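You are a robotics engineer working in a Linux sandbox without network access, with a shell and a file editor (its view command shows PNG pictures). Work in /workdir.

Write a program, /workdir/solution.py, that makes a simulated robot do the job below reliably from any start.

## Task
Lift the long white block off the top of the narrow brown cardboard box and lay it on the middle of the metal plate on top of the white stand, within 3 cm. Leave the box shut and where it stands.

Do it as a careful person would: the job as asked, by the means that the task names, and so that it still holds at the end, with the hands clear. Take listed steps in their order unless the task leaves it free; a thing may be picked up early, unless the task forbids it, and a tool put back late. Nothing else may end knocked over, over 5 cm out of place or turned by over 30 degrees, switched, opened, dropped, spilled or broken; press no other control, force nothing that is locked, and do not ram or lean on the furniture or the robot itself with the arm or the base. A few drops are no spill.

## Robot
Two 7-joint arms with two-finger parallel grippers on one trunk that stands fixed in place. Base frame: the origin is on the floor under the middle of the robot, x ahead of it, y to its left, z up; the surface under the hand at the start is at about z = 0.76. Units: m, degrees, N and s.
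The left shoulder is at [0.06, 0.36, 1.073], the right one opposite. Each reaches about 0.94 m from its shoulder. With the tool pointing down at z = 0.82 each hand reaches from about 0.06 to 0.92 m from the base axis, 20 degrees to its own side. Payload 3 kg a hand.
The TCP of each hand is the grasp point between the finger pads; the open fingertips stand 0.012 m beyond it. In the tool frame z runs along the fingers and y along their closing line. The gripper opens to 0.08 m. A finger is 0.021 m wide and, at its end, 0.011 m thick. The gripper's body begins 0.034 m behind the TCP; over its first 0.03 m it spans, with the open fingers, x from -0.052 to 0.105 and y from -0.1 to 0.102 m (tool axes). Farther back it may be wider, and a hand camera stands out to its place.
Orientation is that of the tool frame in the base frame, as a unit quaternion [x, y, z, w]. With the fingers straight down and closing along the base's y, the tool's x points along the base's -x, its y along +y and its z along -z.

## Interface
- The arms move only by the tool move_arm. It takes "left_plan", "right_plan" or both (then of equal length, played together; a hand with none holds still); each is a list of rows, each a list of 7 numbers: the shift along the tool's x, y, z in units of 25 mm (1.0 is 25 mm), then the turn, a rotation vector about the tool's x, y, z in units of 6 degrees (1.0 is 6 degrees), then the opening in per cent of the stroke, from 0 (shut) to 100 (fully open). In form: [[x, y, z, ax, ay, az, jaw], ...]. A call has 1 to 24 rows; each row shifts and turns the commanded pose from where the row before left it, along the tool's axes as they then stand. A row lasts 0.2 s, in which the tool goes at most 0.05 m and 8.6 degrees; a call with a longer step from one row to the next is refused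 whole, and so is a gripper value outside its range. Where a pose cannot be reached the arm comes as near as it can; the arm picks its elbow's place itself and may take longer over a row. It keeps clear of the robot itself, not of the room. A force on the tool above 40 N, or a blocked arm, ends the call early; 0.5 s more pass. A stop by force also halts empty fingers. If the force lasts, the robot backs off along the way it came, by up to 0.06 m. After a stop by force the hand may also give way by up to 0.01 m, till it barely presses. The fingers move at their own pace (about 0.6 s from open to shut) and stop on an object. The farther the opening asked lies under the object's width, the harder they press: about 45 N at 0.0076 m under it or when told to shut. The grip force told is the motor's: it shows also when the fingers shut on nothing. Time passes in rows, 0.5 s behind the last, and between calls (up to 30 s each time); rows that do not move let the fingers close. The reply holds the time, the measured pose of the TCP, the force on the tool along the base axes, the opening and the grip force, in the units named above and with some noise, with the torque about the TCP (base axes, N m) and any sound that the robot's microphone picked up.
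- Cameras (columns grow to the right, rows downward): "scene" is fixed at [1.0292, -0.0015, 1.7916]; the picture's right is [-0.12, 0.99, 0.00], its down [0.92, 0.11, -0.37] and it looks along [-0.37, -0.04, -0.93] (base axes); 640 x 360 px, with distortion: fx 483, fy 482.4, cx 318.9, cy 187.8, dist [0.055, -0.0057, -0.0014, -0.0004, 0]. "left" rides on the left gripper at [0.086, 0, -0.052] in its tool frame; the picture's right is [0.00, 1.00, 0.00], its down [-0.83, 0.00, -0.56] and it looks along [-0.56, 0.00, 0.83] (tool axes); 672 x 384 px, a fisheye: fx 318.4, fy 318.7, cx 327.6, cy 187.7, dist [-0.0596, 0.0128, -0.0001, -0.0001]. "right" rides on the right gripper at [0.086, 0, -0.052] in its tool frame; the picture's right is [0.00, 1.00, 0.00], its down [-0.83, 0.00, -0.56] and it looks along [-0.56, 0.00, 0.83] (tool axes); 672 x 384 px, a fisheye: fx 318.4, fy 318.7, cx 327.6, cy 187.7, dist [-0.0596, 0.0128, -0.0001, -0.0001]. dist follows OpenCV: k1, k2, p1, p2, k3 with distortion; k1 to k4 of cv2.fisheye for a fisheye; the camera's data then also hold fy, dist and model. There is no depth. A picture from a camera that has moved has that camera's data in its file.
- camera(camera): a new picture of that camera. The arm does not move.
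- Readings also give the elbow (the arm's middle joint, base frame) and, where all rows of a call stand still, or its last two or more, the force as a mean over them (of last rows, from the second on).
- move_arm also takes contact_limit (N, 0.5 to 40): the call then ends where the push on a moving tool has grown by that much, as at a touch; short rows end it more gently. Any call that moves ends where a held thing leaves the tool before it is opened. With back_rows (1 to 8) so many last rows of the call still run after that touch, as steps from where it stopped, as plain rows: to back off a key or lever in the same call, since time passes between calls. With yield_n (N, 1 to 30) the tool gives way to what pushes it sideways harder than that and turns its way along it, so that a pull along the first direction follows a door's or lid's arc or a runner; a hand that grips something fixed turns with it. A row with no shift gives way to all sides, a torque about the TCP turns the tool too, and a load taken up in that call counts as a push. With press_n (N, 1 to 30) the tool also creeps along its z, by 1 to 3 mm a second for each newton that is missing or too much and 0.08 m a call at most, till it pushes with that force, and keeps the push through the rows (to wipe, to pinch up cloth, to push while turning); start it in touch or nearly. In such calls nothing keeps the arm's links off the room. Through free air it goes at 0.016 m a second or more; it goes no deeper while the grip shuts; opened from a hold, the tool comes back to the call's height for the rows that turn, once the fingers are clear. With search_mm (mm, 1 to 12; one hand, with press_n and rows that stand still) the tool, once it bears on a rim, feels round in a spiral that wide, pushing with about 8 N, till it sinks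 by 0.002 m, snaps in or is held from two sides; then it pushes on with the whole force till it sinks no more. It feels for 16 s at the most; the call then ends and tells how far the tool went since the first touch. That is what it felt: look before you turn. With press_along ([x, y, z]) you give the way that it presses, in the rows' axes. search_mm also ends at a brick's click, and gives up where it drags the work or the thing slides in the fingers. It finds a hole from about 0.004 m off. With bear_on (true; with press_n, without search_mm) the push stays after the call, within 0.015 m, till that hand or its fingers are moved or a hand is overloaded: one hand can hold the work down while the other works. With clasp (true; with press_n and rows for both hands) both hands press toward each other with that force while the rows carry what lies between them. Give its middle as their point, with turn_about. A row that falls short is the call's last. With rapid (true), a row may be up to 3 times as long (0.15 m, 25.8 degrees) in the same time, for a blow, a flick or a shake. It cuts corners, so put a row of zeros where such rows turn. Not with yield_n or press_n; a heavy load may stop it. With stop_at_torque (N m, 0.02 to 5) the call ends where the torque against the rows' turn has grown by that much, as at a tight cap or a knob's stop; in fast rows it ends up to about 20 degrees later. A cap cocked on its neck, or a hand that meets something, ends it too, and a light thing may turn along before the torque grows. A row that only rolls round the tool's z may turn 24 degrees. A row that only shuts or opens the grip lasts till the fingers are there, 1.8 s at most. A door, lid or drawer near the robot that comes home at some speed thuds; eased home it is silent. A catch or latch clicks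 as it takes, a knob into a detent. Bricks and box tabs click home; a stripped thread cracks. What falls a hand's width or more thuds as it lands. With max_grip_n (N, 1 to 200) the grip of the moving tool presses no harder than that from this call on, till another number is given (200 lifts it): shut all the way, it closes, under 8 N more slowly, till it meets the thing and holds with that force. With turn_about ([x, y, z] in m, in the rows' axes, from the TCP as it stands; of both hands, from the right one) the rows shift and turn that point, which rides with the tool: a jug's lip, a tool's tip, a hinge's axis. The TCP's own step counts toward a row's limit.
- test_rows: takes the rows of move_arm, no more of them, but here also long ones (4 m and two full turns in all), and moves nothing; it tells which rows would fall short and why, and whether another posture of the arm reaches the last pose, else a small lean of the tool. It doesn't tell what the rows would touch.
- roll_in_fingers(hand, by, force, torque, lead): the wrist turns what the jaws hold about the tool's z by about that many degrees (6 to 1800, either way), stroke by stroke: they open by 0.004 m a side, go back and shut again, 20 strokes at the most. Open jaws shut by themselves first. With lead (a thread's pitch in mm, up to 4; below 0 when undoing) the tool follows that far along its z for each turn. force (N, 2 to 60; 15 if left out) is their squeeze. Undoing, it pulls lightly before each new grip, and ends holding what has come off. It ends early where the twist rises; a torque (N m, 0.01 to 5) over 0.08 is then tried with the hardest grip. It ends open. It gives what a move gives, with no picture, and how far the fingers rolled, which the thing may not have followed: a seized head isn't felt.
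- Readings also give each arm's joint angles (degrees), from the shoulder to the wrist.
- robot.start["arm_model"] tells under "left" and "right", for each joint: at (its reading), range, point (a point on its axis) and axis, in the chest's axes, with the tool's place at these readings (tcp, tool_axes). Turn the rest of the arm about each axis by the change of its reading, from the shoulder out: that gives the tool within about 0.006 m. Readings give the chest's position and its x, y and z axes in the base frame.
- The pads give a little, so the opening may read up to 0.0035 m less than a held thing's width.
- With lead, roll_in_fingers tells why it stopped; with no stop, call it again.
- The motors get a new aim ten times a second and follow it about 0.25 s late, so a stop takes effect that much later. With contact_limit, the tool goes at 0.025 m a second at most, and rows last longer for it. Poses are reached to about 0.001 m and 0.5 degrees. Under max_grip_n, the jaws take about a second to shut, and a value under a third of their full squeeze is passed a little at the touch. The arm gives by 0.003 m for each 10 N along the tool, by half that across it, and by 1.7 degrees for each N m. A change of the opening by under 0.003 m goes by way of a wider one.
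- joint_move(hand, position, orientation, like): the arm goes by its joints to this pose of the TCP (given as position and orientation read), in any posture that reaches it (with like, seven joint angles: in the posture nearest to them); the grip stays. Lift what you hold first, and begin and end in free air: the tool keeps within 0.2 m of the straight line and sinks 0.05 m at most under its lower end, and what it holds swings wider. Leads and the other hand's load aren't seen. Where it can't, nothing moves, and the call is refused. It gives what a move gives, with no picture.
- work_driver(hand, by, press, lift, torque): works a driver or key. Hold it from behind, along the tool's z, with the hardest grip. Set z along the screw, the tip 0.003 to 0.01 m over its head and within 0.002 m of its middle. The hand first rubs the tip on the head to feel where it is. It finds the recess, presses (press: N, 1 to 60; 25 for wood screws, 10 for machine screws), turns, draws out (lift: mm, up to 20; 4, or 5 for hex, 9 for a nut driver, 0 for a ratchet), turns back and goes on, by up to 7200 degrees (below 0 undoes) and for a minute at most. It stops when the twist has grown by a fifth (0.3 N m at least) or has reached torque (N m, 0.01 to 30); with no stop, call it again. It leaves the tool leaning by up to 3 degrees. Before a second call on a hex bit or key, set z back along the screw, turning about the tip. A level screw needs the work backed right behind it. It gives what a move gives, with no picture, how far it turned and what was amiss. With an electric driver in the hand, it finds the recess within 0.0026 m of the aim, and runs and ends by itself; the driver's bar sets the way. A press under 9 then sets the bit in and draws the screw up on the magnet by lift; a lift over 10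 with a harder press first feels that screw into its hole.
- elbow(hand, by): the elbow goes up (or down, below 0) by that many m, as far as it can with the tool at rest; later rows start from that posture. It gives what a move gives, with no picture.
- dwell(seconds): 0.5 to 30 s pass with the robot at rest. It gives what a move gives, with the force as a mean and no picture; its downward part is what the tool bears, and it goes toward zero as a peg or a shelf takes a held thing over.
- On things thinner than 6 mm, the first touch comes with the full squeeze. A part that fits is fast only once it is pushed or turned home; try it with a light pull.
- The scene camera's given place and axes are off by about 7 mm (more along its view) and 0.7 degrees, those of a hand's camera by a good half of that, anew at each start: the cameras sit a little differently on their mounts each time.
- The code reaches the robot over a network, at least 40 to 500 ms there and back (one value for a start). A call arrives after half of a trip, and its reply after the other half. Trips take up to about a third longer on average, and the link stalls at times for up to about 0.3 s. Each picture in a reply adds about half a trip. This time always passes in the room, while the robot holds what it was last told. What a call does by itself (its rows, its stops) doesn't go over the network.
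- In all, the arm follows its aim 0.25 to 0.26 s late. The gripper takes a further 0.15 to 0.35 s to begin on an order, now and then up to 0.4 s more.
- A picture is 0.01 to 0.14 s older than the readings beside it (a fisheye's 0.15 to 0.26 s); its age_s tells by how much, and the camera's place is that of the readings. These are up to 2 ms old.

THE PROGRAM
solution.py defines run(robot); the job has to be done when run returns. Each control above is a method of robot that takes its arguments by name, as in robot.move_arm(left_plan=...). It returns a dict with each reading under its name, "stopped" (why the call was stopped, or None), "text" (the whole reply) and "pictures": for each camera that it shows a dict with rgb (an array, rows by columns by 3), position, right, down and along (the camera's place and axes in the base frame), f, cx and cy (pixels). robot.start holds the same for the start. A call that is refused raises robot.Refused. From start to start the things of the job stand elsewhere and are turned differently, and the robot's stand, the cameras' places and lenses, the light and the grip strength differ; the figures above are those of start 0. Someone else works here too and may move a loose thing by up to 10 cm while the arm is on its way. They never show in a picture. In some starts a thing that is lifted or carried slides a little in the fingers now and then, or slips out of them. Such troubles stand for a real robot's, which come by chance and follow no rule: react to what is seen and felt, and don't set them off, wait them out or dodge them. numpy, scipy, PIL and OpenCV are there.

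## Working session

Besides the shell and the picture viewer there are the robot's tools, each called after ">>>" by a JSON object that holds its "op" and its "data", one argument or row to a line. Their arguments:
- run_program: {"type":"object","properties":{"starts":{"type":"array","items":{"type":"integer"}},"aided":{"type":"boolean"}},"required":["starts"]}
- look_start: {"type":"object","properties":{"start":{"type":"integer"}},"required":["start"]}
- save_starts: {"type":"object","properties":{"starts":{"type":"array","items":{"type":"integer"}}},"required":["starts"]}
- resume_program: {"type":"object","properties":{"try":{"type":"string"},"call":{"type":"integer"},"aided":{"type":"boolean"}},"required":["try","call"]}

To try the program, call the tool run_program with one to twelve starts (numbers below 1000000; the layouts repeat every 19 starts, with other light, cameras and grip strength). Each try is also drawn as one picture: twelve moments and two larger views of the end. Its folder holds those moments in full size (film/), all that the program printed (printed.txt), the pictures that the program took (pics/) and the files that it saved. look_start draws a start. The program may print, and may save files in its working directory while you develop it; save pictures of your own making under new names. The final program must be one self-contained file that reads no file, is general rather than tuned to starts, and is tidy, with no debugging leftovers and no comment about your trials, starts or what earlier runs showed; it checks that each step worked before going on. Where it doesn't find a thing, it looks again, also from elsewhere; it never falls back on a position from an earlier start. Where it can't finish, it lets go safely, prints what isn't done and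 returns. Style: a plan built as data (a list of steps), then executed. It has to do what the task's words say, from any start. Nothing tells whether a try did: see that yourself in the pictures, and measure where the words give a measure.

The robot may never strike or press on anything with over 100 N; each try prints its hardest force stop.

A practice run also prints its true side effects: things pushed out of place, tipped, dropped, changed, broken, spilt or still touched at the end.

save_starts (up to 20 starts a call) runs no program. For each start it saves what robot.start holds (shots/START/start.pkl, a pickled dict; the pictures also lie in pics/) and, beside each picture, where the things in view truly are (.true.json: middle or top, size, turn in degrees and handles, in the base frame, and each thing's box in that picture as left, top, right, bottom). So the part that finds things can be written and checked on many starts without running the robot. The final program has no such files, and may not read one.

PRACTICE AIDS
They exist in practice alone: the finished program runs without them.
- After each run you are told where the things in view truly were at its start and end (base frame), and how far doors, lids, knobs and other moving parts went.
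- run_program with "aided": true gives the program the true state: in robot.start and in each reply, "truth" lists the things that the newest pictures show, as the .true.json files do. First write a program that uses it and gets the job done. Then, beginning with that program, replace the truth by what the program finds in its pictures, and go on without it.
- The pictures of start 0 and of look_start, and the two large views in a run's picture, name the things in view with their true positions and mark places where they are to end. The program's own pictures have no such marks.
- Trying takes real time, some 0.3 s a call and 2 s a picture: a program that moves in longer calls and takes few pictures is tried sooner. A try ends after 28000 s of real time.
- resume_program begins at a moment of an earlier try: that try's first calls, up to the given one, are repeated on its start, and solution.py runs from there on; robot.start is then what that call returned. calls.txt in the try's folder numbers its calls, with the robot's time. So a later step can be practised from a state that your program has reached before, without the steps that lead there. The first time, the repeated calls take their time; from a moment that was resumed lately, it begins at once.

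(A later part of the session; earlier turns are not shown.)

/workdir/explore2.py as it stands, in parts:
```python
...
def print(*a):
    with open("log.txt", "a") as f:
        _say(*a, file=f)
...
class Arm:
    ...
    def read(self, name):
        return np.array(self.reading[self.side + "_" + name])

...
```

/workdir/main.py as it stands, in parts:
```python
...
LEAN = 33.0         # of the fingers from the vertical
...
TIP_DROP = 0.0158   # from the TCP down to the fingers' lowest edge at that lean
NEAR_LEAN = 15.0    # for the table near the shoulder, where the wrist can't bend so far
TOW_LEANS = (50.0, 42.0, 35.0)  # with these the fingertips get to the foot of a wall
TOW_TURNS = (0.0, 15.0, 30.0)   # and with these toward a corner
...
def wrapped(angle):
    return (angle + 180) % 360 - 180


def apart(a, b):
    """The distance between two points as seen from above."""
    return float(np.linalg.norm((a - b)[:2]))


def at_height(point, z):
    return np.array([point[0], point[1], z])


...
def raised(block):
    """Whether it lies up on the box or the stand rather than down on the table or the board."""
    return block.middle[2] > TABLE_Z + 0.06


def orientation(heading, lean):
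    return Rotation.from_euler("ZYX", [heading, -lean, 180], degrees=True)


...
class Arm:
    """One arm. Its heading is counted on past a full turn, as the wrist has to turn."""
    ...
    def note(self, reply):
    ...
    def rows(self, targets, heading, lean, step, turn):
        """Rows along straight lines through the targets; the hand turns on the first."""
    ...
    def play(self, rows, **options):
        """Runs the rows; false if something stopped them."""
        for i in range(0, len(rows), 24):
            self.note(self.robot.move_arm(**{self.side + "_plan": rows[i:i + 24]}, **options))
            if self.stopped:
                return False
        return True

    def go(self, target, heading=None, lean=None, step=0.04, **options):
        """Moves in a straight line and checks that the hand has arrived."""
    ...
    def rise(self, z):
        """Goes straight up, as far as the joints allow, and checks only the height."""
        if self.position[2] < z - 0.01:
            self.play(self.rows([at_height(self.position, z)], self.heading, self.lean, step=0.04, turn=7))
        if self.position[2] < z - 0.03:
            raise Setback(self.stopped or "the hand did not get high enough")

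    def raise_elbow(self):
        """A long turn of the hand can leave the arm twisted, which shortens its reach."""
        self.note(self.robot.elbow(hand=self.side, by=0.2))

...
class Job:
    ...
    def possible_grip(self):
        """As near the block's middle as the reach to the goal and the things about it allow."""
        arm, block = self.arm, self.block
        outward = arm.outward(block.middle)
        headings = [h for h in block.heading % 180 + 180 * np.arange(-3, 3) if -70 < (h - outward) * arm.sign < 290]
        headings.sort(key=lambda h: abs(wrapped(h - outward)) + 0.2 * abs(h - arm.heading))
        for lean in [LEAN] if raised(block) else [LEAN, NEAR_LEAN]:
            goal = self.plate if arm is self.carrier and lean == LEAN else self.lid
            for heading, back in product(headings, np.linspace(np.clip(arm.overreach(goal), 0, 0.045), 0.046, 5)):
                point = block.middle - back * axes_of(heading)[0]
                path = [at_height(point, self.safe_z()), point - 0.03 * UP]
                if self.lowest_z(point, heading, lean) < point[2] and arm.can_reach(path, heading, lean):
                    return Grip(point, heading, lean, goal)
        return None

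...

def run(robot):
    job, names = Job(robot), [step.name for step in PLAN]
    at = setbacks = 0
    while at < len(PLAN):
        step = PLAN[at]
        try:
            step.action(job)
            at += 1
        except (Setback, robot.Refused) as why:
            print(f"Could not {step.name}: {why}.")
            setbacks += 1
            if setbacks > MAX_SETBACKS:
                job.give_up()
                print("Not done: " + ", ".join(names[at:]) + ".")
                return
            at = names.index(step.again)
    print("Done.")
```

>>> {"op": "run_program", "data": {
  "starts": [30,11,13,32,5,24],
  "aided": true
}}

```text
start 30: the program ran to its end; ended at 224 s after 135 calls; force stops 0; side effects: none; picture: runs/044_start30/film.png
truly, at the start (base frame, m): white block middle [0.634, 0.188, 0.883]; mounting plate top [0.9, 0.01, 0.928], turned -90.0 degrees; cardboard box lid middle [0.661, 0.205, 0.874], turned to -0.0 degrees (shut 0.0, open 150.0); yellow sticky flag middle [0.574, -0.268, 0.76], turned 138.0 degrees; yellow sticky flag middle [0.599, -0.019, 0.779], turned 178.0 degrees; cardboard box middle [0.657, 0.205, 0.816], turned -93.0 degrees; small screwdriver middle [0.613, -0.344, 0.767], turned -53.0 degrees; yellow sticky flag middle [0.535, -0.002, 0.777], turned 85.0 degrees; black board middle [0.634, -0.026, 0.768], turned -92.0 degrees; flat usb plug middle [0.516, 0.506, 0.764], turned -5.0 degrees; usb lead middle [0.666, 0.354, 0.764]; driver bit middle [0.679, -0.348, 0.763], turned -88.0 degrees
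truly, at the end (base frame, m): white block middle [0.895, 0.01, 0.936]; mounting plate top [0.9, 0.01, 0.928], turned -90.0 degrees; cardboard box lid middle [0.661, 0.205, 0.874], turned to -0.0 degrees (shut 0.0, open 150.0); cardboard box middle [0.657, 0.205, 0.816], turned -93.0 degrees; usb lead middle [0.617, 0.323, 0.765]; data lead middle [0.767, 0.293, 0.766]; flat usb plug middle [0.495, 0.448, 0.764], turned -29.0 degrees; eraser middle [0.5, -0.47, 0.766], turned -110.0 degrees; yellow sticky flag middle [0.535, -0.002, 0.777], turned 85.0 degrees
truly, parts that move: cardboard box lid turns from 0 (shut) to 150 (open) degrees: -0 at the start, -0 to -0 on the way, -0 at the end; self test button slides from 0 (shut) to 2 (open) mm: -0 at the start, -0 to -0 on the way, -0 at the end; home button slides from 0 (shut) to 2 (open) mm: -0 at the start, -0 to -0 on the way, -0 at the end; clear button slides from 0 (shut) to 2 (open) mm: -0 at the start, -0 to -0 on the way, -0 at the end; control box power switch turns from -9 (shut) to 9 (open) degrees: 9 at the start, 9 to 9 on the way, 9 at the end; jog button slides from 0 (shut) to 3 (open) mm: -0 at the start, -0 to -0 on the way, -0 at the end; red stop knob slides from 0 (shut) to 7 (open) mm: 0 at the start, 0 to 0 on the way, 0 at the end
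Could not carry the block: test release L8.
Could not lay the block on the plate: this grip has only brought it back to the box.
The block lies 0.2 cm from the plate's middle.
Done.

start 11: the program ran to its end; ended at 2951 s after 611 calls; force stops 0; side effects: white block was dropped, not set down; picture: runs/044_start11/film.png
truly, at the start (base frame, m): white block middle [0.634, 0.188, 0.883]; mounting plate top [0.9, 0.01, 0.928], turned -90.0 degrees; cardboard box lid middle [0.661, 0.205, 0.874], turned to -0.0 degrees (shut 0.0, open 150.0); cardboard box middle [0.657, 0.205, 0.816], turned -93.0 degrees; yellow sticky flag middle [0.574, -0.268, 0.76], turned 138.0 degrees; flat usb plug middle [0.516, 0.506, 0.764], turned -5.0 degrees; yellow sticky flag middle [0.535, -0.002, 0.777], turned 85.0 degrees; yellow sticky flag middle [0.599, -0.019, 0.779], turned 178.0 degrees; usb lead middle [0.666, 0.354, 0.764]
truly, at the end (base frame, m): white block middle [0.618, 0.252, 0.772]; mounting plate top [0.9, 0.01, 0.928], turned -90.0 degrees; cardboard box lid middle [0.661, 0.205, 0.874], turned to -0.0 degrees (shut 0.0, open 150.0); cardboard box middle [0.657, 0.205, 0.816], turned -93.0 degrees; usb lead middle [0.666, 0.354, 0.764]; data lead middle [0.767, 0.293, 0.766]; yellow sticky flag middle [0.535, -0.002, 0.777], turned 85.0 degrees; eraser middle [0.5, -0.47, 0.766], turned -110.0 degrees
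truly, parts that move: cardboard box lid turns from 0 (shut) to 150 (open) degrees: -0 at the start, -0 to -0 on the way, -0 at the end; self test button slides from 0 (shut) to 2 (open) mm: -0 at the start, -0 to -0 on the way, -0 at the end; home button slides from 0 (shut) to 2 (open) mm: -0 at the start, -0 to -0 on the way, -0 at the end; clear button slides from 0 (shut) to 2 (open) mm: -0 at the start, -0 to -0 on the way, -0 at the end; control box power switch turns from -9 (shut) to 9 (open) degrees: 9 at the start, 9 to 9 on the way, 9 at the end
Could not carry the block: test release L20.
Could not find the block: the block isn't seen.
Could not find the block: the block isn't seen.
Could not find the block: the block isn't seen.
Could not measure the block: the block isn't where it seemed to be.
Could not find the block: the block isn't seen.
Could not find the block: the block isn't seen.
Could not find the block: the block isn't seen.
Could not find the block: the block isn't seen.
Could not find the block: the block isn't seen.
Could not find the block: the block isn't seen.
Could not find the block: the block isn't seen.
Could not find the block: the block isn't seen.
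Could not find the block: the block isn't seen.
Could not find the block: the block isn't seen.
Could not find the block: the block isn't seen.
Could not find the block: the block isn't seen.
Not done: find the block, measure the block, choose a hand for it, make room to grip it, get over the block, reach the block, grip the block, lift the block, carry the block, lay the block on the plate, check where it lies, withdraw.

start 13: the program ran to its end; ended at 252 s after 137 calls; force stops 0; side effects: none; picture: runs/044_start13/film.png
truly, at the start (base frame, m): white block middle [0.649, 0.174, 0.883]; mounting plate top [0.9, -0.04, 0.928], turned -90.0 degrees; cardboard box lid middle [0.661, 0.155, 0.874], turned to -0.0 degrees (shut 0.0, open 150.0); yellow sticky flag middle [0.599, -0.069, 0.779], turned 178.0 degrees; yellow sticky flag middle [0.535, -0.052, 0.777], turned 85.0 degrees; black board middle [0.634, -0.077, 0.768], turned -92.0 degrees; flat usb plug middle [0.516, 0.456, 0.764], turned -5.0 degrees; cardboard box middle [0.657, 0.155, 0.816], turned -93.0 degrees; yellow sticky flag middle [0.574, -0.318, 0.76], turned 138.0 degrees; usb lead middle [0.666, 0.304, 0.764]; data plug middle [0.612, 0.455, 0.764], turned 30.0 degrees; small screwdriver middle [0.613, -0.394, 0.767], turned -53.0 degrees
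truly, at the end (base frame, m): white block middle [0.895, -0.042, 0.94]; mounting plate top [0.9, -0.04, 0.928], turned -90.0 degrees; yellow sticky flag middle [0.574, -0.318, 0.76], turned 138.0 degrees; yellow sticky flag middle [0.599, -0.069, 0.779], turned 178.0 degrees; small screwdriver middle [0.613, -0.394, 0.767], turned -53.0 degrees; yellow sticky flag middle [0.535, -0.052, 0.777], turned 85.0 degrees; black board middle [0.634, -0.077, 0.768], turned -92.0 degrees; driver bit middle [0.679, -0.399, 0.763], turned -88.0 degrees; yellow jar lid middle [0.761, -0.494, 0.844], turned -90.0 degrees; sticky note pad middle [0.66, -0.439, 0.769], turned -70.0 degrees; flat usb plug middle [0.516, 0.457, 0.764], turned -9.0 degrees
truly, parts that move: cardboard box lid turns from 0 (shut) to 150 (open) degrees: -0 at the start, -0 to -0 on the way, -0 at the end; self test button slides from 0 (shut) to 2 (open) mm: -0 at the start, -0 to -0 on the way, -0 at the end; home button slides from 0 (shut) to 2 (open) mm: -0 at the start, -0 to -0 on the way, -0 at the end; clear button slides from 0 (shut) to 2 (open) mm: -0 at the start, -0 to -0 on the way, -0 at the end; control box power switch turns from -9 (shut) to 9 (open) degrees: 9 at the start, 9 to 9 on the way, 9 at the end; jog button slides from 0 (shut) to 3 (open) mm: -0 at the start, -0 to -0 on the way, -0 at the end; red stop knob slides from 0 (shut) to 7 (open) mm: 0 at the start, 0 to 0 on the way, 0 at the end
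Could not carry the block: test release L12.
Could not lay the block on the plate: this grip has only brought it back to the box.
The block lies 0.2 cm from the plate's middle.
Done.

start 32: the program ran to its end; ended at 182 s after 189 calls; force stops 0; side effects: none; picture: runs/044_start32/film.png
truly, at the start (base frame, m): white block middle [0.649, 0.174, 0.883]; mounting plate top [0.9, -0.04, 0.928], turned -90.0 degrees; cardboard box lid middle [0.661, 0.155, 0.874], turned to -0.0 degrees (shut 0.0, open 150.0); yellow sticky flag middle [0.599, -0.069, 0.779], turned 178.0 degrees; black board middle [0.634, -0.077, 0.768], turned -92.0 degrees; cardboard box middle [0.657, 0.155, 0.816], turned -93.0 degrees; yellow sticky flag middle [0.535, -0.052, 0.777], turned 85.0 degrees; usb lead middle [0.666, 0.304, 0.764]; data plug middle [0.612, 0.455, 0.764], turned 30.0 degrees; flat usb plug middle [0.516, 0.456, 0.764], turned -5.0 degrees; yellow sticky flag middle [0.574, -0.318, 0.76], turned 138.0 degrees; data lead middle [0.767, 0.242, 0.766]; white stand middle [0.958, -0.045, 0.844], turned -90.0 degrees; small screwdriver middle [0.613, -0.394, 0.767], turned -53.0 degrees; control box middle [0.88, -0.048, 0.798], turned -90.0 degrees
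truly, at the end (base frame, m): white block middle [0.523, 0.266, 0.77]; mounting plate top [0.9, -0.04, 0.928], turned -90.0 degrees; cardboard box lid middle [0.661, 0.155, 0.874], turned to -0.0 degrees (shut 0.0, open 150.0); cardboard box middle [0.657, 0.155, 0.816], turned -93.0 degrees; usb lead middle [0.665, 0.304, 0.764]; flat usb plug middle [0.516, 0.456, 0.764], turned -5.0 degrees; data plug middle [0.612, 0.455, 0.764], turned 30.0 degrees; data lead middle [0.767, 0.242, 0.766]; yellow sticky flag middle [0.535, -0.052, 0.777], turned 85.0 degrees; yellow sticky flag middle [0.599, -0.069, 0.779], turned 178.0 degrees; black board middle [0.634, -0.077, 0.768], turned -92.0 degrees; jog pendant middle [0.71, 0.57, 0.78], turned -90.0 degrees; eraser middle [0.5, -0.52, 0.766], turned -110.0 degrees
truly, parts that move: cardboard box lid turns from 0 (shut) to 150 (open) degrees: -0 at the start, -0 to -0 on the way, -0 at the end; self test button slides from 0 (shut) to 2 (open) mm: -0 at the start, -0 to -0 on the way, -0 at the end; home button slides from 0 (shut) to 2 (open) mm: -0 at the start, -0 to -0 on the way, -0 at the end; clear button slides from 0 (shut) to 2 (open) mm: -0 at the start, -0 to -0 on the way, -0 at the end; control box power switch turns from -9 (shut) to 9 (open) degrees: 9 at the start, 9 to 9 on the way, 9 at the end; jog button slides from 0 (shut) to 3 (open) mm: -0 at the start, -0 to -0 on the way, -0 at the end; red stop knob slides from 0 (shut) to 7 (open) mm: 0 at the start, 0 to 0 on the way, 0 at the end
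Could not carry the block: test release L10.
Could not reach the block: the hand did not get high enough.
Could not measure the block: the block isn't where it seemed to be.
Could not find the block: the block isn't seen.
Could not measure the block: the block isn't where it seemed to be.
Could not find the block: the block isn't seen.
Could not measure the block: the block isn't where it seemed to be.
Could not find the block: the block isn't seen.
Could not measure the block: the block isn't where it seemed to be.
Could not find the block: the block isn't seen.
Could not measure the block: the block isn't where it seemed to be.
Could not find the block: the block isn't seen.
Could not measure the block: the block isn't where it seemed to be.
Could not find the block: the block isn't seen.
Could not measure the block: the block isn't where it seemed to be.
Could not find the block: the block isn't seen.
Could not measure the block: the block isn't where it seemed to be.
While clearing the hand: the hand did not get high enough.
Not done: measure the block, choose a hand for it, make room to grip it, get over the block, reach the block, grip the block, lift the block, carry the block, lay the block on the plate, check where it lies, withdraw.

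start 5: the program ran to its end; ended at 161 s after 86 calls; force stops 0; side effects: none; picture: runs/044_start5/film.png
truly, at the start (base frame, m): white block middle [0.674, 0.002, 0.883]; mounting plate top [0.9, -0.19, 0.928], turned -90.0 degrees; cardboard box lid middle [0.661, 0.005, 0.874], turned to -0.0 degrees (shut 0.0, open 150.0); flat usb plug middle [0.516, 0.306, 0.764], turned -5.0 degrees; cardboard box middle [0.657, 0.005, 0.816], turned -93.0 degrees; usb lead middle [0.666, 0.154, 0.764]; data plug middle [0.612, 0.306, 0.764], turned 30.0 degrees; jog button middle [0.68, 0.42, 0.803], slid to -0.0 (shut 0.0, open 0.003); yellow sticky flag middle [0.599, -0.219, 0.779], turned 178.0 degrees
truly, at the end (base frame, m): white block middle [0.897, -0.188, 0.936]; mounting plate top [0.9, -0.19, 0.928], turned -90.0 degrees; yellow sticky flag middle [0.599, -0.219, 0.779], turned 178.0 degrees; yellow sticky flag middle [0.535, -0.202, 0.777], turned 85.0 degrees; cardboard box lid middle [0.661, 0.005, 0.874], turned to -0.0 degrees (shut 0.0, open 150.0); black board middle [0.634, -0.226, 0.768], turned -92.0 degrees; control box power switch middle [0.802, -0.236, 0.796], turned to 9.0 degrees (shut -9.0, open 9.0); clear button middle [0.802, -0.212, 0.796], slid to -0.0 (shut 0.0, open 0.002); home button middle [0.802, -0.19, 0.797], slid to -0.0 (shut 0.0, open 0.002); cardboard box middle [0.657, 0.005, 0.816], turned -93.0 degrees; self test button middle [0.802, -0.166, 0.798], slid to -0.0 (shut 0.0, open 0.002)
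truly, parts that move: cardboard box lid turns from 0 (shut) to 150 (open) degrees: -0 at the start, -0 to -0 on the way, -0 at the end; jog button slides from 0 (shut) to 3 (open) mm: -0 at the start, -0 to -0 on the way, -0 at the end; control box power switch turns from -9 (shut) to 9 (open) degrees: 9 at the start, 9 to 9 on the way, 9 at the end; self test button slides from 0 (shut) to 2 (open) mm: -0 at the start, -0 to -0 on the way, -0 at the end; home button slides from 0 (shut) to 2 (open) mm: -0 at the start, -0 to -0 on the way, -0 at the end; clear button slides from 0 (shut) to 2 (open) mm: -0 at the start, -0 to -0 on the way, -0 at the end
Could not carry the block: test release R10.
The block lies 0.2 cm from the plate's middle.
Done.

start 24: the program ran to its end; ended at 458 s after 214 calls; force stops 1, the hardest at 40 N; side effects: white block was dropped, not set down; picture: runs/044_start24/film.png
truly, at the start (base frame, m): white block middle [0.674, 0.002, 0.883]; mounting plate top [0.9, -0.19, 0.928], turned -90.0 degrees; cardboard box lid middle [0.661, 0.005, 0.874], turned to -0.0 degrees (shut 0.0, open 150.0); data plug middle [0.612, 0.306, 0.764], turned 30.0 degrees; usb lead middle [0.666, 0.154, 0.764]; jog button middle [0.68, 0.42, 0.803], slid to -0.0 (shut 0.0, open 0.003); red stop knob middle [0.742, 0.42, 0.819], slid to 0.0 (shut 0.0, open 0.007); flat usb plug middle [0.516, 0.306, 0.764], turned -5.0 degrees; cardboard box middle [0.657, 0.005, 0.816], turned -93.0 degrees; jog pendant middle [0.71, 0.42, 0.78], turned -90.0 degrees; data lead middle [0.767, 0.093, 0.766]; yellow sticky flag middle [0.599, -0.219, 0.779], turned 178.0 degrees; yellow sticky flag middle [0.574, -0.468, 0.76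], turned 138.0 degrees; yellow sticky flag middle [0.535, -0.202, 0.777], turned 85.0 degrees; black board middle [0.634, -0.226, 0.768], turned -92.0 degrees; small screwdriver middle [0.613, -0.544, 0.767], turned -53.0 degrees
truly, at the end (base frame, m): white block middle [0.897, -0.188, 0.936]; mounting plate top [0.9, -0.19, 0.928], turned -90.0 degrees; yellow sticky flag middle [0.599, -0.219, 0.779], turned 178.0 degrees; yellow sticky flag middle [0.535, -0.202, 0.777], turned 85.0 degrees; cardboard box lid middle [0.661, 0.005, 0.874], turned to -0.0 degrees (shut 0.0, open 150.0); black board middle [0.634, -0.227, 0.768], turned -92.0 degrees; control box power switch middle [0.802, -0.236, 0.796], turned to 9.0 degrees (shut -9.0, open 9.0); clear button middle [0.802, -0.212, 0.796], slid to -0.0 (shut 0.0, open 0.002); home button middle [0.802, -0.19, 0.797], slid to -0.0 (shut 0.0, open 0.002); cardboard box middle [0.657, 0.005, 0.816], turned -93.0 degrees; self test button middle [0.802, -0.166, 0.798], slid to -0.0 (shut 0.0, open 0.002)
truly, parts that move: cardboard box lid turns from 0 (shut) to 150 (open) degrees: -0 at the start, -0 to -0 on the way, -0 at the end; jog button slides from 0 (shut) to 3 (open) mm: -0 at the start, -0 to -0 on the way, -0 at the end; red stop knob slides from 0 (shut) to 7 (open) mm: 0 at the start, 0 to 0 on the way, 0 at the end; control box power switch turns from -9 (shut) to 9 (open) degrees: 9 at the start, 9 to 9 on the way, 9 at the end; home button slides from 0 (shut) to 2 (open) mm: -0 at the start, -0 to -0 on the way, -0 at the end; clear button slides from 0 (shut) to 2 (open) mm: -0 at the start, -0 to -0 on the way, -0 at the end; self test button slides from 0 (shut) to 2 (open) mm: -0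 at the start, -0 to -0 on the way, -0 at the end
Could not carry the block: test release R25.
Could not lift the block: the block has shifted in the fingers.
Could not find the block: the block slipped out.
Could not get over the block: the block isn't there any more.
Could not get over the block: the block isn't there any more.
Could not lift the block: the block has shifted in the fingers.
The block lies 0.2 cm from the plate's middle.
Done.
```

```bash
cd /workdir && cut -c1-250 runs/044_start32/log.txt | awk '/^make room/{n++} n>=2' | grep -vE "camera" | head -50; echo -------; cut -c1-230 runs/044_start24/log.txt | awk '/INJECT/,0' | grep -vE "camera" | head -150
```

```text
make room to grip it
   mv 76.0 l [0.5601, 0.2403, 1.1488] 0.0799 0.1  [([0.654, 0.25, 0.771], 0.781)]
   mv 77.4 l [0.5598, 0.2398, 1.1503] 0.0799 0.0  [([0.654, 0.25, 0.771], 0.781)]
   elbow {'hand': 'left', 'by': 0.2} [([0.654, 0.25, 0.771], 0.781)]
   mv 83.9 l [0.5601, 0.2407, 1.1508] 0.0799 0.1  [([0.654, 0.25, 0.771], 0.781)]
   mv 87.7 l [0.5601, 0.2402, 1.1505] 0.0799 0.2  [([0.654, 0.25, 0.771], 0.781)]
   mv 92.8 l [0.5602, 0.2403, 1.1504] 0.0 0.1  [([0.654, 0.25, 0.771], 0.781)]
   mv 95.3 l [0.6311, 0.2442, 1.0041] 0.0 0.0  [([0.654, 0.25, 0.771], 0.781)]
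   mv 103.2 l [0.6304, 0.2441, 0.8275] 0.0 0.0  [([0.654, 0.25, 0.771], 0.781)]
   mv 108.2 l [0.6316, 0.2437, 0.7907] 0.0 0.0 stopped in row 22 (left hand): the force on the tool changed by as much as  [([0.654, 0.249, 0.771], 0.782)]
   mv 114.3 l [0.4983, 0.2668, 0.7906] 0.0 0.1  [([0.523, 0.267, 0.769], 0.78)]
   mv 116.3 l [0.4984, 0.268, 1.0037] 0.0 0.0  [([0.523, 0.266, 0.77], 0.78)]
   mv 118.0 l [0.4985, 0.268, 1.0036] 0.0544 0.1  [([0.523, 0.266, 0.77], 0.78)]
   mv 120.5 l [0.5585, 0.2396, 1.1504] 0.0544 0.0  [([0.523, 0.266, 0.77], 0.78)]
   mv 126.0 l [0.5588, 0.2387, 1.1499] 0.0544 0.0  [([0.523, 0.266, 0.77], 0.78)]
   mv 129.8 l [0.5587, 0.2387, 1.1495] 0.0544 0.0  [([0.523, 0.266, 0.77], 0.78)]
   elbow {'hand': 'left', 'by': 0.2} [([0.523, 0.266, 0.77], 0.78)]
   mv 133.8 l [0.4486, 0.278, 1.0839] 0.0544 0.0  [([0.523, 0.266, 0.77], 0.78)]
   mv 135.7 l [0.47, 0.2699, 1.0147] 0.0544 0.0  [([0.523, 0.266, 0.77], 0.78)]
   mv 138.1 l [0.5989, 0.1888, 1.1201] 0.0544 0.1  [([0.523, 0.266, 0.77], 0.78)]
  -> Seen(middle=array([0.5202, 0.2591, 0.7852]), heading=173.04000091552734, size=(0.117, 0.023944058887213484), score=17) Seen(middle=array([0.6518, 0.1503, 0.8763]), heading=-3.0, size=(0.196, 0.071), score=0.6231641173362732)
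get over the block
   mv 141.6 l [0.4935, 0.2619, 1.0024] 0.0544 0.0  [([0.523, 0.266, 0.77], 0.78)]
   mv 148.8 l [0.4917, 0.2612, 0.8409] 0.0544 0.0  [([0.523, 0.266, 0.77], 0.78)]
  -> Seen(middle=array([0.5209, 0.2598, 0.7804]), heading=173.0204620361328, size=(0.117, 0.024262259296070322), score=16) Seen(middle=array([0.6518, 0.1503, 0.8763]), heading=-3.0, size=(0.196, 0.071), score=0.6231641173362732)
reach the block
   test left hand would fall short: row 2, 3, 4 (row 2: joint 7 at its end (1 is at the shoulder); short by 0.075 m and 0.0 degrees; another posture of the arm reaches the last pose)
   test left hand would fall short: row 2, 3, 4 (row 2: joint 7 at its end (1 is at the shoulder); short by 0.077 m and 0.0 degrees; another posture of the arm reaches the last pose)
   test left hand would fall short: row 2, 3, 4 (row 2: joint 7 at its end (1 is at the shoulder); short by 0.076 m and 0.0 degrees; another posture of the arm reaches the last pose)
   test left hand would fall short: row 2, 3, 4 (row 2: joint 7 at its end (1 is at the shoulder); short by 0.078 m and 0.0 degrees; another posture of the arm reaches the last pose)
   test left hand would fall short: row 2, 3, 4 (row 2: joint 3, 7 at its end (1 is at the shoulder); short by 0.071 m and 0.0 degrees; another posture of the arm reaches the last pose)
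   mv 152.8 l [0.4923, 0.2627, 0.9296] 0.0544 0.1  [([0.523, 0.266, 0.77], 0.78)]
  !! Setback('the hand did not get high enough')
find the block
  -> Seen(middle=array([0.5228, 0.2713, 0.7881]), heading=172.06588745117188, size=(0.117, 0.023674282187623238), score=15) Seen(middle=array([0.6518, 0.1503, 0.8763]), heading=-3.0, size=(0.196, 0.071), score=0.6231641173362732)
measure the block
   test left hand would fall short: row 1 (row 1: joint 3, 7 at its end (1 is at the shoulder); short by 0.079 m and 3.0 degrees; another posture of the arm reaches the last pose)
   test left hand would fall short: row 1, 2 (row 1: joint 3, 7 at its end (1 is at the shoulder); short by 0.078 m and 2.0 degrees; another posture of the arm reaches the last pose)
  !! Setback("the block isn't where it seemed to be")
  -> Seen(middle=array([0.5228, 0.2713, 0.7881]), heading=172.06588745117188, size=(0.117, 0.023674282187623238), score=15) Seen(middle=array([0.6518, 0.1503, 0.8763]), heading=-3.0, size=(0.196, 0.071), score=0.6231641173362732)
find the block
   test left hand would fall short: row 1, 2 (row 1: joint 3, 7 at its end (1 is at the shoulder); short by 0.071 m and 2.0 degrees; another posture of the arm reaches the last pose)
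   test left hand would fall short: row 1 (row 1: joint 3, 7 at its end (1 is at the shoulder); short by 0.106 m and 3.0 degrees; another posture of the arm reaches the last pose)
   test left hand would fall short: row 1 (row 1: joint 3, 7 at its end (1 is at the shoulder); short by 0.09 m and 6.0 degrees; another posture of the arm reaches the last pose)
   test left hand would fall short: row 1, 2 (row 1: joint 3, 7 at its end (1 is at the shoulder); short by 0.091 m and 5.0 degrees; another posture of the arm reaches the last pose)
   test left hand would fall short: row 1, 2, 3 (row 1: joint 3, 7 at its end (1 is at the shoulder); short by 0.098 m and 8.0 degrees; another posture of the arm reaches the last pose)
   test left hand would fall short: row 1, 2, 3, 4 (row 1: joint 3, 7 at its end (1 is at the shoulder); short by 0.106 m and 9.0 degrees; another posture of the arm reaches the last pose)
   test left hand would fall short: row 1, 2 (row 1: joint 3, 7 at its end (1 is at the shoulder); short by 0.106 m and 3.0 degrees; another posture of the arm reaches the last pose)
   test left hand would fall short: row 1, 2, 3 (row 1: joint 3, 7 at its end (1 is at the shoulder); short by 0.13 m and 5.0 degrees; another posture of the arm reaches the last pose)
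   test left hand would fall short: row 1, 2, 4 (row 1: joint 3, 7 at its end (1 is at the shoulder); short by 0.121 m and 6.0 degrees; no clear posture reaches the last pose from here)
-------
INJECT R25 [ 0.6779 -0.0561  0.9759]
   mv 43.8 r [0.6786, -0.0563, 0.9756] 0.0181 14.9  [([0.674, -0.056, 0.967], 0.978)]
   mv 45.3 r [0.6786, -0.0561, 0.9757] 0.0482 0.0  [([0.675, -0.056, 0.785], 0.793)]
   mv 48.8 r [0.6787, -0.0563, 0.9757] 0.0 32.1  [([0.675, -0.056, 0.785], 0.793)]
find the block
   dwell {'seconds': 0.5} [([0.675, -0.056, 0.785], 0.793)]
   mv 52.0 r [0.6787, -0.0564, 0.9757] 0.0541 0.0  [([0.675, -0.056, 0.785], 0.793)]
   mv 54.3 r [0.6788, -0.0561, 1.0086] 0.0541 0.1  [([0.675, -0.056, 0.785], 0.793)]
   mv 56.3 r [0.6328, -0.0788, 1.0881] 0.0541 0.0  [([0.675, -0.056, 0.785], 0.793)]
  -> Seen(middle=array([ 0.6822, -0.0552,  0.8029]), heading=177.5156707763672, size=(0.117, 0.024247655984861997), score=16) 
measure the block
   mv 58.8 r [0.6371, -0.0775, 1.019] 0.0541 0.1  [([0.675, -0.056, 0.785], 0.793)]
   mv 61.5 r [0.6371, -0.0235, 1.12] 0.0541 0.1  [([0.675, -0.056, 0.785], 0.793)]
  -> Seen(middle=array([ 0.6819, -0.0559,  0.8012]), heading=177.5959930419922, size=(0.117, 0.024306363440982737), score=17) Seen(middle=array([0.6619, 0.0069, 0.8804]), heading=-3.0, size=(0.196, 0.071), score=0.6076574325561523
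choose a hand for it
  -> Seen(middle=array([ 0.6819, -0.0559,  0.8012]), heading=177.5959930419922, size=(0.117, 0.024306363440982737), score=17) Seen(middle=array([0.6619, 0.0069, 0.8804]), heading=-3.0, size=(0.196, 0.071), score=0.6076574325561523
make room to grip it
   mv 65.4 r [0.5602, -0.2393, 1.1501] 0.0541 0.0  [([0.675, -0.056, 0.785], 0.793)]
   mv 67.3 r [0.5596, -0.2396, 1.1497] 0.0541 0.1  [([0.675, -0.056, 0.785], 0.793)]
   elbow {'hand': 'right', 'by': 0.2} [([0.675, -0.056, 0.785], 0.793)]
   mv 74.3 r [0.5598, -0.24, 1.1497] 0.0541 0.1  [([0.675, -0.056, 0.785], 0.793)]
   mv 78.2 r [0.5597, -0.2399, 1.1497] 0.0541 0.1  [([0.675, -0.056, 0.785], 0.793)]
   mv 82.4 r [0.5597, -0.2401, 1.1496] 0.0 22.9  [([0.675, -0.056, 0.785], 0.793)]
   mv 84.9 r [0.6627, -0.0576, 1.0093] 0.0 23.7  [([0.675, -0.056, 0.785], 0.793)]
   mv 92.7 r [0.6601, -0.0561, 0.8395] 0.0 23.5  [([0.675, -0.056, 0.785], 0.793)]
   mv 97.5 r [0.6608, -0.0558, 0.8068] 0.0 23.4 stopped in row 20 (right hand): the force on the tool changed by as much as [([0.676, -0.056, 0.785], 0.793)]
   mv 105.1 r [0.4976, -0.0946, 0.8063] 0.0 23.6  [([0.513, -0.095, 0.785], 0.794)]
   mv 107.2 r [0.4968, -0.0954, 1.0086] 0.0 23.3  [([0.512, -0.095, 0.785], 0.793)]
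   mv 109.0 r [0.4968, -0.0952, 1.0083] 0.0541 0.0  [([0.512, -0.095, 0.785], 0.793)]
   mv 111.7 r [0.5621, -0.2398, 1.1494] 0.0541 0.0  [([0.512, -0.095, 0.785], 0.793)]
   mv 117.4 r [0.5607, -0.2399, 1.1504] 0.0541 0.2  [([0.512, -0.095, 0.785], 0.793)]
   mv 121.6 r [0.5605, -0.2399, 1.1497] 0.0541 0.0  [([0.512, -0.095, 0.785], 0.793)]
   elbow {'hand': 'right', 'by': 0.2} [([0.512, -0.095, 0.785], 0.793)]
   mv 126.8 r [0.4796, -0.1221, 1.0203] 0.0541 0.1  [([0.512, -0.095, 0.785], 0.793)]
   mv 130.1 r [0.6361, -0.0234, 1.1197] 0.0541 0.0  [([0.512, -0.095, 0.785], 0.793)]
  -> Seen(middle=array([ 0.5188, -0.0938,  0.802 ]), heading=177.3823013305664, size=(0.117, 0.024706370253299366), score=23) Seen(middle=array([0.6619, 0.0069, 0.8804]), heading=-3.0, size=(0.196, 0.071), score=0.6056053638458252
get over the block
   mv 134.4 r [0.4896, -0.0931, 1.0072] 0.0541 0.1  [([0.512, -0.095, 0.785], 0.793)]
   mv 141.4 r [0.4918, -0.0912, 0.8571] 0.0541 0.1  [([0.512, -0.095, 0.785], 0.793)]
  -> Seen(middle=array([ 0.5171, -0.0972,  0.7967]), heading=177.2272186279297, size=(0.117, 0.02461849775002098), score=25) Seen(middle=array([0.6619, 0.0069, 0.8804]), heading=-3.0, size=(0.196, 0.071), score=0.6056053638458252)
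reach the block
   mv 143.7 r [0.5171, -0.0982, 0.8582] 0.0541 0.1  [([0.512, -0.095, 0.785], 0.793)]
   mv 149.5 r [0.5169, -0.0982, 0.8082] 0.0541 0.1  [([0.512, -0.095, 0.785], 0.793)]
   mv 152.2 r [0.5167, -0.0979, 0.793] 0.0543 0.0 stopped in row 10 (right hand): the force on the tool passed its limit at 4 [([0.512, -0.095, 0.785], 0.793)]
   mv 153.3 r [0.5174, -0.0976, 0.7943] 0.0544 0.1  [([0.512, -0.095, 0.785], 0.793)]
grip the block
   mv 156.7 r [0.5174, -0.0976, 0.7944] 0.0192 13.9  [([0.513, -0.097, 0.786], 0.796)]
lift the block
   mv 160.2 r [0.5163, -0.0978, 0.9772] 0.013 13.7  [([0.514, -0.097, 0.961], 0.978)]
  !! Setback('the block has shifted in the fingers')
  -> held [-0.0008  0.0024] sag 0.0031 zerr 0.0034885945825147147
find the block
   dwell {'seconds': 0.5} [([0.514, -0.097, 0.962], 0.977)]
   mv 163.5 r [0.5179, -0.0967, 0.9761] 0.0084 14.9  [([0.515, -0.096, 0.961], 0.976)]
   mv 165.3 r [0.5179, -0.0965, 0.9707] 0.0 32.2 stopped in row 5 (right hand): the held thing left the tool; the commanded  [([0.512, -0.108, 0.785], 0.793)]
  !! Setback('the block slipped out')
  -> Seen(middle=array([ 0.5171, -0.0972,  0.7967]), heading=177.2272186279297, size=(0.117, 0.02461849775002098), score=25) Seen(middle=array([0.6619, 0.0069, 0.8804]), heading=-3.0, size=(0.196, 0.071), score=0.6056053638458252)
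find the block
   dwell {'seconds': 0.5} [([0.512, -0.108, 0.785], 0.793)]
   mv 168.3 r [0.5179, -0.0965, 0.9707] 0.0544 0.0  [([0.512, -0.108, 0.785], 0.793)]
   mv 170.6 r [0.5184, -0.097, 1.0082] 0.0544 0.1  [([0.512, -0.108, 0.785], 0.793)]
   mv 172.5 r [0.4738, -0.1213, 1.0882] 0.0544 0.1  [([0.512, -0.108, 0.785], 0.793)]
  -> Seen(middle=array([ 0.5188, -0.1068,  0.8043]), heading=108.21022987365723, size=(0.117, 0.024795117427062696), score=23) Seen(middle=array([0.6619, 0.0069, 0.8804]), heading=-3.0, size=(0.196, 0.071), score=0.605605363845825
measure the block
   mv 175.0 r [0.4754, -0.1322, 1.0195] 0.0544 0.0  [([0.512, -0.108, 0.785], 0.793)]
   mv 178.3 r [0.636, -0.0215, 1.1192] 0.0544 0.0  [([0.512, -0.108, 0.785], 0.793)]
  -> Seen(middle=array([ 0.5179, -0.1074,  0.8027]), heading=108.25740623474121, size=(0.117, 0.02492772584390719), score=25) Seen(middle=array([0.6619, 0.0069, 0.8804]), heading=-3.0, size=(0.196, 0.071), score=0.6083441972732544
choose a hand for it
  -> Seen(middle=array([ 0.5179, -0.1074,  0.8027]), heading=108.25740623474121, size=(0.117, 0.02492772584390719), score=25) Seen(middle=array([0.6619, 0.0069, 0.8804]), heading=-3.0, size=(0.196, 0.071), score=0.6083441972732544
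make room to grip it
  -> Seen(middle=array([ 0.5179, -0.1074,  0.8027]), heading=108.25740623474121, size=(0.117, 0.02492772584390719), score=25) Seen(middle=array([0.6619, 0.0069, 0.8804]), heading=-3.0, size=(0.196, 0.071), score=0.6083441972732544
get over the block
   mv 186.5 r [0.5719, -0.087, 1.0542] 0.0544 0.1  [([0.512, -0.108, 0.785], 0.793)]
   mv 190.9 r [0.5267, -0.1349, 1.0082] 0.0544 0.0  [([0.512, -0.108, 0.785], 0.793)]
   mv 197.9 r [0.5275, -0.1343, 0.8578] 0.0544 0.1  [([0.512, -0.108, 0.785], 0.793)]
  !! Setback("the block isn't there any more")
  -> Seen(middle=array([ 0.5179, -0.1074,  0.8027]), heading=108.25740623474121, size=(0.117, 0.02492772584390719), score=25) Seen(middle=array([0.6619, 0.0069, 0.8804]), heading=-3.0, size=(0.196, 0.071), score=0.6083441972732544
find the block
   mv 201.5 r [0.5266, -0.1338, 1.0088] 0.0544 0.0  [([0.512, -0.108, 0.785], 0.793)]
   mv 207.2 r [0.4959, -0.1325, 1.0556] 0.0544 0.1  [([0.512, -0.108, 0.785], 0.793)]
   mv 211.5 r [0.4736, -0.1319, 1.0884] 0.0544 0.0  [([0.512, -0.108, 0.785], 0.793)]
  -> Seen(middle=array([ 0.5186, -0.1071,  0.8031]), heading=108.33888626098633, size=(0.117, 0.02468917171505453), score=22) Seen(middle=array([0.6619, 0.0069, 0.8804]), heading=-3.0, size=(0.196, 0.071), score=0.6083441972732544
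measure the block
   mv 214.1 r [0.4745, -0.1317, 1.0196] 0.0544 0.0  [([0.512, -0.108, 0.785], 0.793)]
   mv 217.7 r [0.6373, -0.0218, 1.1189] 0.0544 0.0  [([0.512, -0.108, 0.785], 0.793)]
  -> Seen(middle=array([ 0.5177, -0.1073,  0.8027]), heading=108.2614688873291, size=(0.117, 0.02476816540265833), score=23) Seen(middle=array([0.6619, 0.0069, 0.8804]), heading=-3.0, size=(0.196, 0.071), score=0.606123149394989)
choose a hand for it
  -> Seen(middle=array([ 0.5177, -0.1073,  0.8027]), heading=108.2614688873291, size=(0.117, 0.02476816540265833), score=23) Seen(middle=array([0.6619, 0.0069, 0.8804]), heading=-3.0, size=(0.196, 0.071), score=0.606123149394989)
make room to grip it
  -> Seen(middle=array([ 0.5177, -0.1073,  0.8027]), heading=108.2614688873291, size=(0.117, 0.02476816540265833), score=23) Seen(middle=array([0.6619, 0.0069, 0.8804]), heading=-3.0, size=(0.196, 0.071), score=0.606123149394989)
get over the block
   mv 225.8 r [0.5729, -0.0876, 1.0543] 0.0544 0.1  [([0.512, -0.108, 0.785], 0.793)]
   mv 230.2 r [0.5274, -0.136, 1.0095] 0.0544 0.1  [([0.512, -0.108, 0.785], 0.793)]
   mv 237.2 r [0.5262, -0.1332, 0.8583] 0.0544 0.0  [([0.512, -0.108, 0.785], 0.793)]
  !! Setback("the block isn't there any more")
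  -> Seen(middle=array([ 0.5177, -0.1073,  0.8027]), heading=108.2614688873291, size=(0.117, 0.02476816540265833), score=23) Seen(middle=array([0.6619, 0.0069, 0.8804]), heading=-3.0, size=(0.196, 0.071), score=0.606123149394989)
find the block
   mv 240.8 r [0.5251, -0.1337, 1.0094] 0.0544 0.2  [([0.512, -0.108, 0.785], 0.793)]
   mv 246.5 r [0.4964, -0.1326, 1.0554] 0.0544 0.0  [([0.512, -0.108, 0.785], 0.793)]
   mv 252.1 r [0.4754, -0.131, 1.0882] 0.0544 0.1  [([0.512, -0.108, 0.785], 0.793)]
  -> Seen(middle=array([ 0.5185, -0.1071,  0.8033]), heading=108.24320793151855, size=(0.117, 0.024607264499163516), score=22) Seen(middle=array([0.6619, 0.0069, 0.8804]), heading=-3.0, size=(0.196, 0.071), score=0.606123149394989
measure the block
   mv 254.6 r [0.4729, -0.1325, 1.0183] 0.0544 0.0  [([0.512, -0.108, 0.785], 0.793)]
   mv 257.9 r [0.6388, -0.0226, 1.1191] 0.0544 0.0  [([0.512, -0.108, 0.785], 0.793)]
  -> Seen(middle=array([ 0.518 , -0.1072,  0.8019]), heading=108.30966377258301, size=(0.117, 0.024752417756632124), score=23) Seen(middle=array([0.6619, 0.0069, 0.8804]), heading=-3.0, size=(0.196, 0.071), score=0.602362513542175
choose a hand for it
  -> Seen(middle=array([ 0.518 , -0.1072,  0.8019]), heading=108.30966377258301, size=(0.117, 0.024752417756632124), score=23) Seen(middle=array([0.6619, 0.0069, 0.8804]), heading=-3.0, size=(0.196, 0.071), score=0.602362513542175
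make room to grip it
   test right hand would fall short: row 4, 5, 6, 7, 8, 9 (row 4: joint 1 at its end (1 is at the shoulder); short by 0.003 m and 3.0 degrees; another posture of the arm reaches the last pose)
   test right hand would fall short: row 5, 6, 7, 8 (row 5: joint 1 at its end (1 is at the shoulder); short by 0.019 m and 28.0 degrees; another posture of the arm reaches the last pose)
   test right hand would fall short: row 5, 6, 7 (row 5: joint 1 at its end (1 is at the shoulder); short by 0.017 m and 24.0 degrees; another posture of the arm reaches the last pose)
   test right hand would fall short: row 5, 6 (row 5: joint 1 at its end (1 is at the shoulder); short by 0.011 m and 18.0 degrees; another posture of the arm reaches the last pose)
   test right hand would fall short: row 5, 6 (row 5: joint 1 at its end (1 is at the shoulder); short by 0.006 m and 10.0 degrees; another posture of the arm reaches the last pose)
  -> Seen(middle=array([ 0.518 , -0.1072,  0.8019]), heading=108.30966377258301, size=(0.117, 0.024752417756632124), score=23) Seen(middle=array([0.6619, 0.0069, 0.8804]), heading=-3.0, size=(0.196, 0.071), score=0.602362513542175
get over the block
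   test right hand would fall short: row 4, 5, 6, 7, 8, 9 (row 4: joint 1 at its end (1 is at the shoulder); short by 0.003 m and 3.0 degrees; another posture of the arm reaches the last pose)
   test right hand would fall short: row 5, 6, 7, 8 (row 5: joint 1 at its end (1 is at the shoulder); short by 0.019 m and 28.0 degrees; another posture of the arm reaches the last pose)
   test right hand would fall short: row 5, 6, 7 (row 5: joint 1 at its end (1 is at the shoulder); short by 0.017 m and 24.0 degrees; another posture of the arm reaches the last pose)
   test right hand would fall short: row 5, 6 (row 5: joint 1 at its end (1 is at the shoulder); short by 0.011 m and 18.0 degrees; another posture of the arm reaches the last pose)
   test right hand would fall short: row 5, 6 (row 5: joint 1 at its end (1 is at the shoulder); short by 0.006 m and 10.0 degrees; another posture of the arm reaches the last pose)
   mv 270.6 r [0.5759, -0.0841, 1.0574] 0.0544 0.0  [([0.512, -0.108, 0.785], 0.793)]
   mv 275.4 r [0.5263, -0.1329, 1.0077] 0.0544 0.0  [([0.512, -0.108, 0.785], 0.793)]
   mv 282.5 r [0.5259, -0.1335, 0.8567] 0.0544 0.1  [([0.512, -0.108, 0.785], 0.793)]
  -> Seen(middle=array([ 0.5161, -0.0994,  0.7965]), heading=-72.0, size=(0.117, 0.024), score=0.6539741158485413) Seen(middle=array([0.6619, 0.0069, 0.8804]), heading=-3.0, size=(0.196, 0.071), score=0.6023625135421753)
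reach the block
   mv 294.6 r [0.5258, -0.133, 1.0098] 0.0544 0.0  [([0.512, -0.108, 0.785], 0.793)]
   mv 296.1 r [0.5163, -0.1004, 1.0087] 0.0544 0.0  [([0.512, -0.108, 0.785], 0.793)]
   mv 303.1 r [0.5156, -0.0986, 0.8563] 0.0544 0.0  [([0.512, -0.108, 0.785], 0.793)]
   mv 308.9 r [0.5165, -0.0995, 0.8098] 0.0544 0.1  [([0.512, -0.108, 0.785], 0.793)]
   mv 311.9 r [0.5171, -0.0997, 0.7929] 0.0544 0.1 stopped in row 11 (right hand): the force on the tool changed by as much as [([0.512, -0.108, 0.785], 0.793)]
   mv 313.1 r [0.515, -0.1001, 0.7944] 0.0544 0.1  [([0.512, -0.108, 0.785], 0.793)]
grip the block
   mv 316.2 r [0.5153, -0.1001, 0.7947] 0.0201 13.0  [([0.517, -0.107, 0.786], 0.795)]
lift the block
   mv 319.2 r [0.5158, -0.0998, 0.9763] 0.0155 14.8  [([0.517, -0.105, 0.963], 0.986)]
  !! Setback('the block has shifted in the fingers')
  -> held [-0.0069 -0.0035] sag 0.0111 zerr 0.0034885945825147147
find the block
   dwell {'seconds': 0.5} [([0.518, -0.105, 0.962], 0.985)]
   mv 322.5 r [0.515, -0.1002, 0.9765] 0.0149 14.7  [([0.517, -0.105, 0.963], 0.986)]
   mv 328.2 r [0.5142, -0.0998, 0.9278] 0.0149 14.6  [([0.516, -0.105, 0.914], 0.937)]
   mv 334.0 r [0.5144, -0.1, 0.8794] 0.0149 15.0  [([0.516, -0.105, 0.866], 0.889)]
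   mv 339.7 r [0.5145, -0.0996, 0.8304] 0.0149 14.6  [([0.516, -0.104, 0.817], 0.84)]
   mv 344.1 r [0.5139, -0.0994, 0.8002] 0.0148 15.1 stopped in row 17 (right hand): the force on the tool changed by as much as [([0.516, -0.105, 0.79], 0.809)]
   mv 345.7 r [0.5145, -0.0993, 0.7991] 0.0141 15.7 stopped in row 3 (right hand): the force on the tool changed by as much as  [([0.516, -0.105, 0.789], 0.807)]
   mv 347.2 r [0.5138, -0.0993, 0.7981] 0.0544 0.1  [([0.516, -0.105, 0.785], 0.793)]
   mv 348.7 r [0.5139, -0.0996, 0.8385] 0.0544 0.1  [([0.516, -0.105, 0.785], 0.793)]
   mv 351.9 r [0.5153, -0.1, 1.0072] 0.0544 0.0  [([0.516, -0.105, 0.785], 0.793)]
   mv 357.6 r [0.4882, -0.1145, 1.0564] 0.0544 0.0  [([0.516, -0.105, 0.785], 0.793)]
   mv 361.9 r [0.4701, -0.1242, 1.09] 0.0544 0.0  [([0.516, -0.105, 0.785], 0.793)]
```

```bash
cd /workdir && python3 - <<'E'
s=open('main.py').read()
def rep(a,b):
    global s
    assert s.count(a)==1,(s.count(a),a)
    s=s.replace(a,b)
rep('''        """Goes straight up, as far as the joints allow, and checks only the height."""
        if self.position[2] < z - 0.01:
            self.play(self.rows([at_height(self.position, z)], self.heading, self.lean, step=0.04, turn=7))
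        if self.position[2] < z - 0.03:
''','''        """Goes straight up. Where the joints don't allow that, the hand is set upright too."""
        for lean, short in ((self.lean, 0.01), (0, 0.03)):
            if self.position[2] < z - short:
                self.play(self.rows([at_height(self.position, z)], self.heading, lean, step=0.04, turn=7))
        if self.position[2] < z - 0.03:
''')
rep('''        for lean in [LEAN] if raised(block) else [LEAN, NEAR_LEAN]:
''','''        leans = [LEAN, NEAR_LEAN] if apart(block.middle, arm.shoulder) > NEAR else [NEAR_LEAN]
        for lean in [LEAN] if raised(block) else leans:
''')
rep('''NEAR_LEAN = 15.0    # for the table near the shoulder, where the wrist can't bend so far
''','''NEAR, NEAR_LEAN = 0.5, 15.0     # on the table so near the shoulder, the wrist can't bend so far
''')
open('main.py','w').write(s)
src=s+'''

def run(robot):
    a = Arm(robot, "left"); a.heading = wrapped(a.heading); a.jaw = 68
    print(a.position, a.heading, a.lean, robot.start["left_joint angles"])
    a.rise(1.005); print(a.position, a.heading, a.lean)
    a.go(a.home, heading=0, lean=0); a.raise_elbow(); print(a.position, a.heading, a.lean, robot.dwell(seconds=0.5)["left_joint angles"])
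'''
open('solution.py','w').write(src)
E
grep -n "148.8\|152.8" runs/044_start32/calls.txt
```

```text
79:79 148.8 s move_arm
87:87 152.8 s move_arm
```

>>> {"op": "resume_program", "data": {
  "try": "044_start32",
  "call": 80
}}

```text
start 32: the program crashed; ended at 151 s after 2 calls; force stops 0; side effects: none; picture: runs/045_start32/film.png
truly, at the start (base frame, m): white block middle [0.649, 0.174, 0.883]; mounting plate top [0.9, -0.04, 0.928], turned -90.0 degrees; cardboard box lid middle [0.661, 0.155, 0.874], turned to -0.0 degrees (shut 0.0, open 150.0); yellow sticky flag middle [0.599, -0.069, 0.779], turned 178.0 degrees; black board middle [0.634, -0.077, 0.768], turned -92.0 degrees; cardboard box middle [0.657, 0.155, 0.816], turned -93.0 degrees; yellow sticky flag middle [0.535, -0.052, 0.777], turned 85.0 degrees; usb lead middle [0.666, 0.304, 0.764]; data plug middle [0.612, 0.455, 0.764], turned 30.0 degrees; flat usb plug middle [0.516, 0.456, 0.764], turned -5.0 degrees; yellow sticky flag middle [0.574, -0.318, 0.76], turned 138.0 degrees; data lead middle [0.767, 0.242, 0.766]; white stand middle [0.958, -0.045, 0.844], turned -90.0 degrees; small screwdriver middle [0.613, -0.394, 0.767], turned -53.0 degrees; control box middle [0.88, -0.048, 0.798], turned -90.0 degrees
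truly, at the end (base frame, m): white block middle [0.51, 0.253, 0.768]; mounting plate top [0.9, -0.04, 0.928], turned -90.0 degrees; cardboard box lid middle [0.661, 0.155, 0.874], turned to -0.0 degrees (shut 0.0, open 150.0); cardboard box middle [0.657, 0.155, 0.816], turned -93.0 degrees; usb lead middle [0.666, 0.304, 0.764]; flat usb plug middle [0.516, 0.456, 0.764], turned -5.0 degrees; data plug middle [0.612, 0.455, 0.764], turned 30.0 degrees; data lead middle [0.767, 0.242, 0.766]; yellow sticky flag middle [0.535, -0.052, 0.777], turned 85.0 degrees; yellow sticky flag middle [0.599, -0.069, 0.779], turned 178.0 degrees; black board middle [0.634, -0.077, 0.768], turned -92.0 degrees; jog pendant middle [0.71, 0.57, 0.78], turned -90.0 degrees; eraser middle [0.5, -0.52, 0.766], turned -110.0 degrees
truly, parts that move: cardboard box lid turns from 0 (shut) to 150 (open) degrees: -0 at the start, -0 to -0 on the way, -0 at the end; jog button slides from 0 (shut) to 3 (open) mm: -0 at the start, -0 to -0 on the way, -0 at the end; red stop knob slides from 0 (shut) to 7 (open) mm: 0 at the start, 0 to 0 on the way, 0 at the end
[0.4914 0.2617 0.8405] -6.511332711361774 32.958394838418265 [-127.8, -22.0, 139.5, 162.0, -15.2, -33.0, -153.4]
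Traceback (most recent call last):
  File "solution.py", line 890, in run
    a.rise(1.005); print(a.position, a.heading, a.lean)
    ~~~~~~^^^^^^^
  File "solution.py", line 394, in rise
    raise Setback(self.stopped or "the hand did not get high enough")
<run_path>.Setback: the hand did not get high enough
```

```bash
cd /workdir && python3 - <<'E'
s=open('main.py').read()
src=s+'''

def run(robot):
    a = Arm(robot, "left"); a.heading = wrapped(a.heading); a.jaw = 68
    def st(r): a.note(r); print(r["clock"], a.position, round(a.heading), round(a.lean), r["left_joint angles"], r["left_elbow"], r["stopped"], [l[:150] for l in r["text"].split("\\n") if "reach" in l])
    st(robot.start)
    st(robot.move_arm(left_plan=a.rows([at_height(a.position, 1.005)], a.heading, a.lean, 0.04, 7)))
    for l in (0, 15):
        print(robot.test_rows(left_plan=a.rows([at_height(a.position, 1.005)], a.heading, l, 0.04, 7))["text"])
    st(robot.elbow(hand="left", by=0.2))
    st(robot.move_arm(left_plan=a.rows([at_height(a.position, 1.005)], a.heading, a.lean, 0.04, 7)))
    st(robot.joint_move(hand="left", position=at_height(a.position, 1.1).tolist(), orientation=orientation(0, 0).as_quat().tolist(), like=[15, -15, 0, 115, 0, 80, -165]))
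    st(robot.move_arm(left_plan=a.rows([a.home], 0, 0, 0.04, 7)))
'''
open('solution.py','w').write(src)
E
```

```text
(no output)
```

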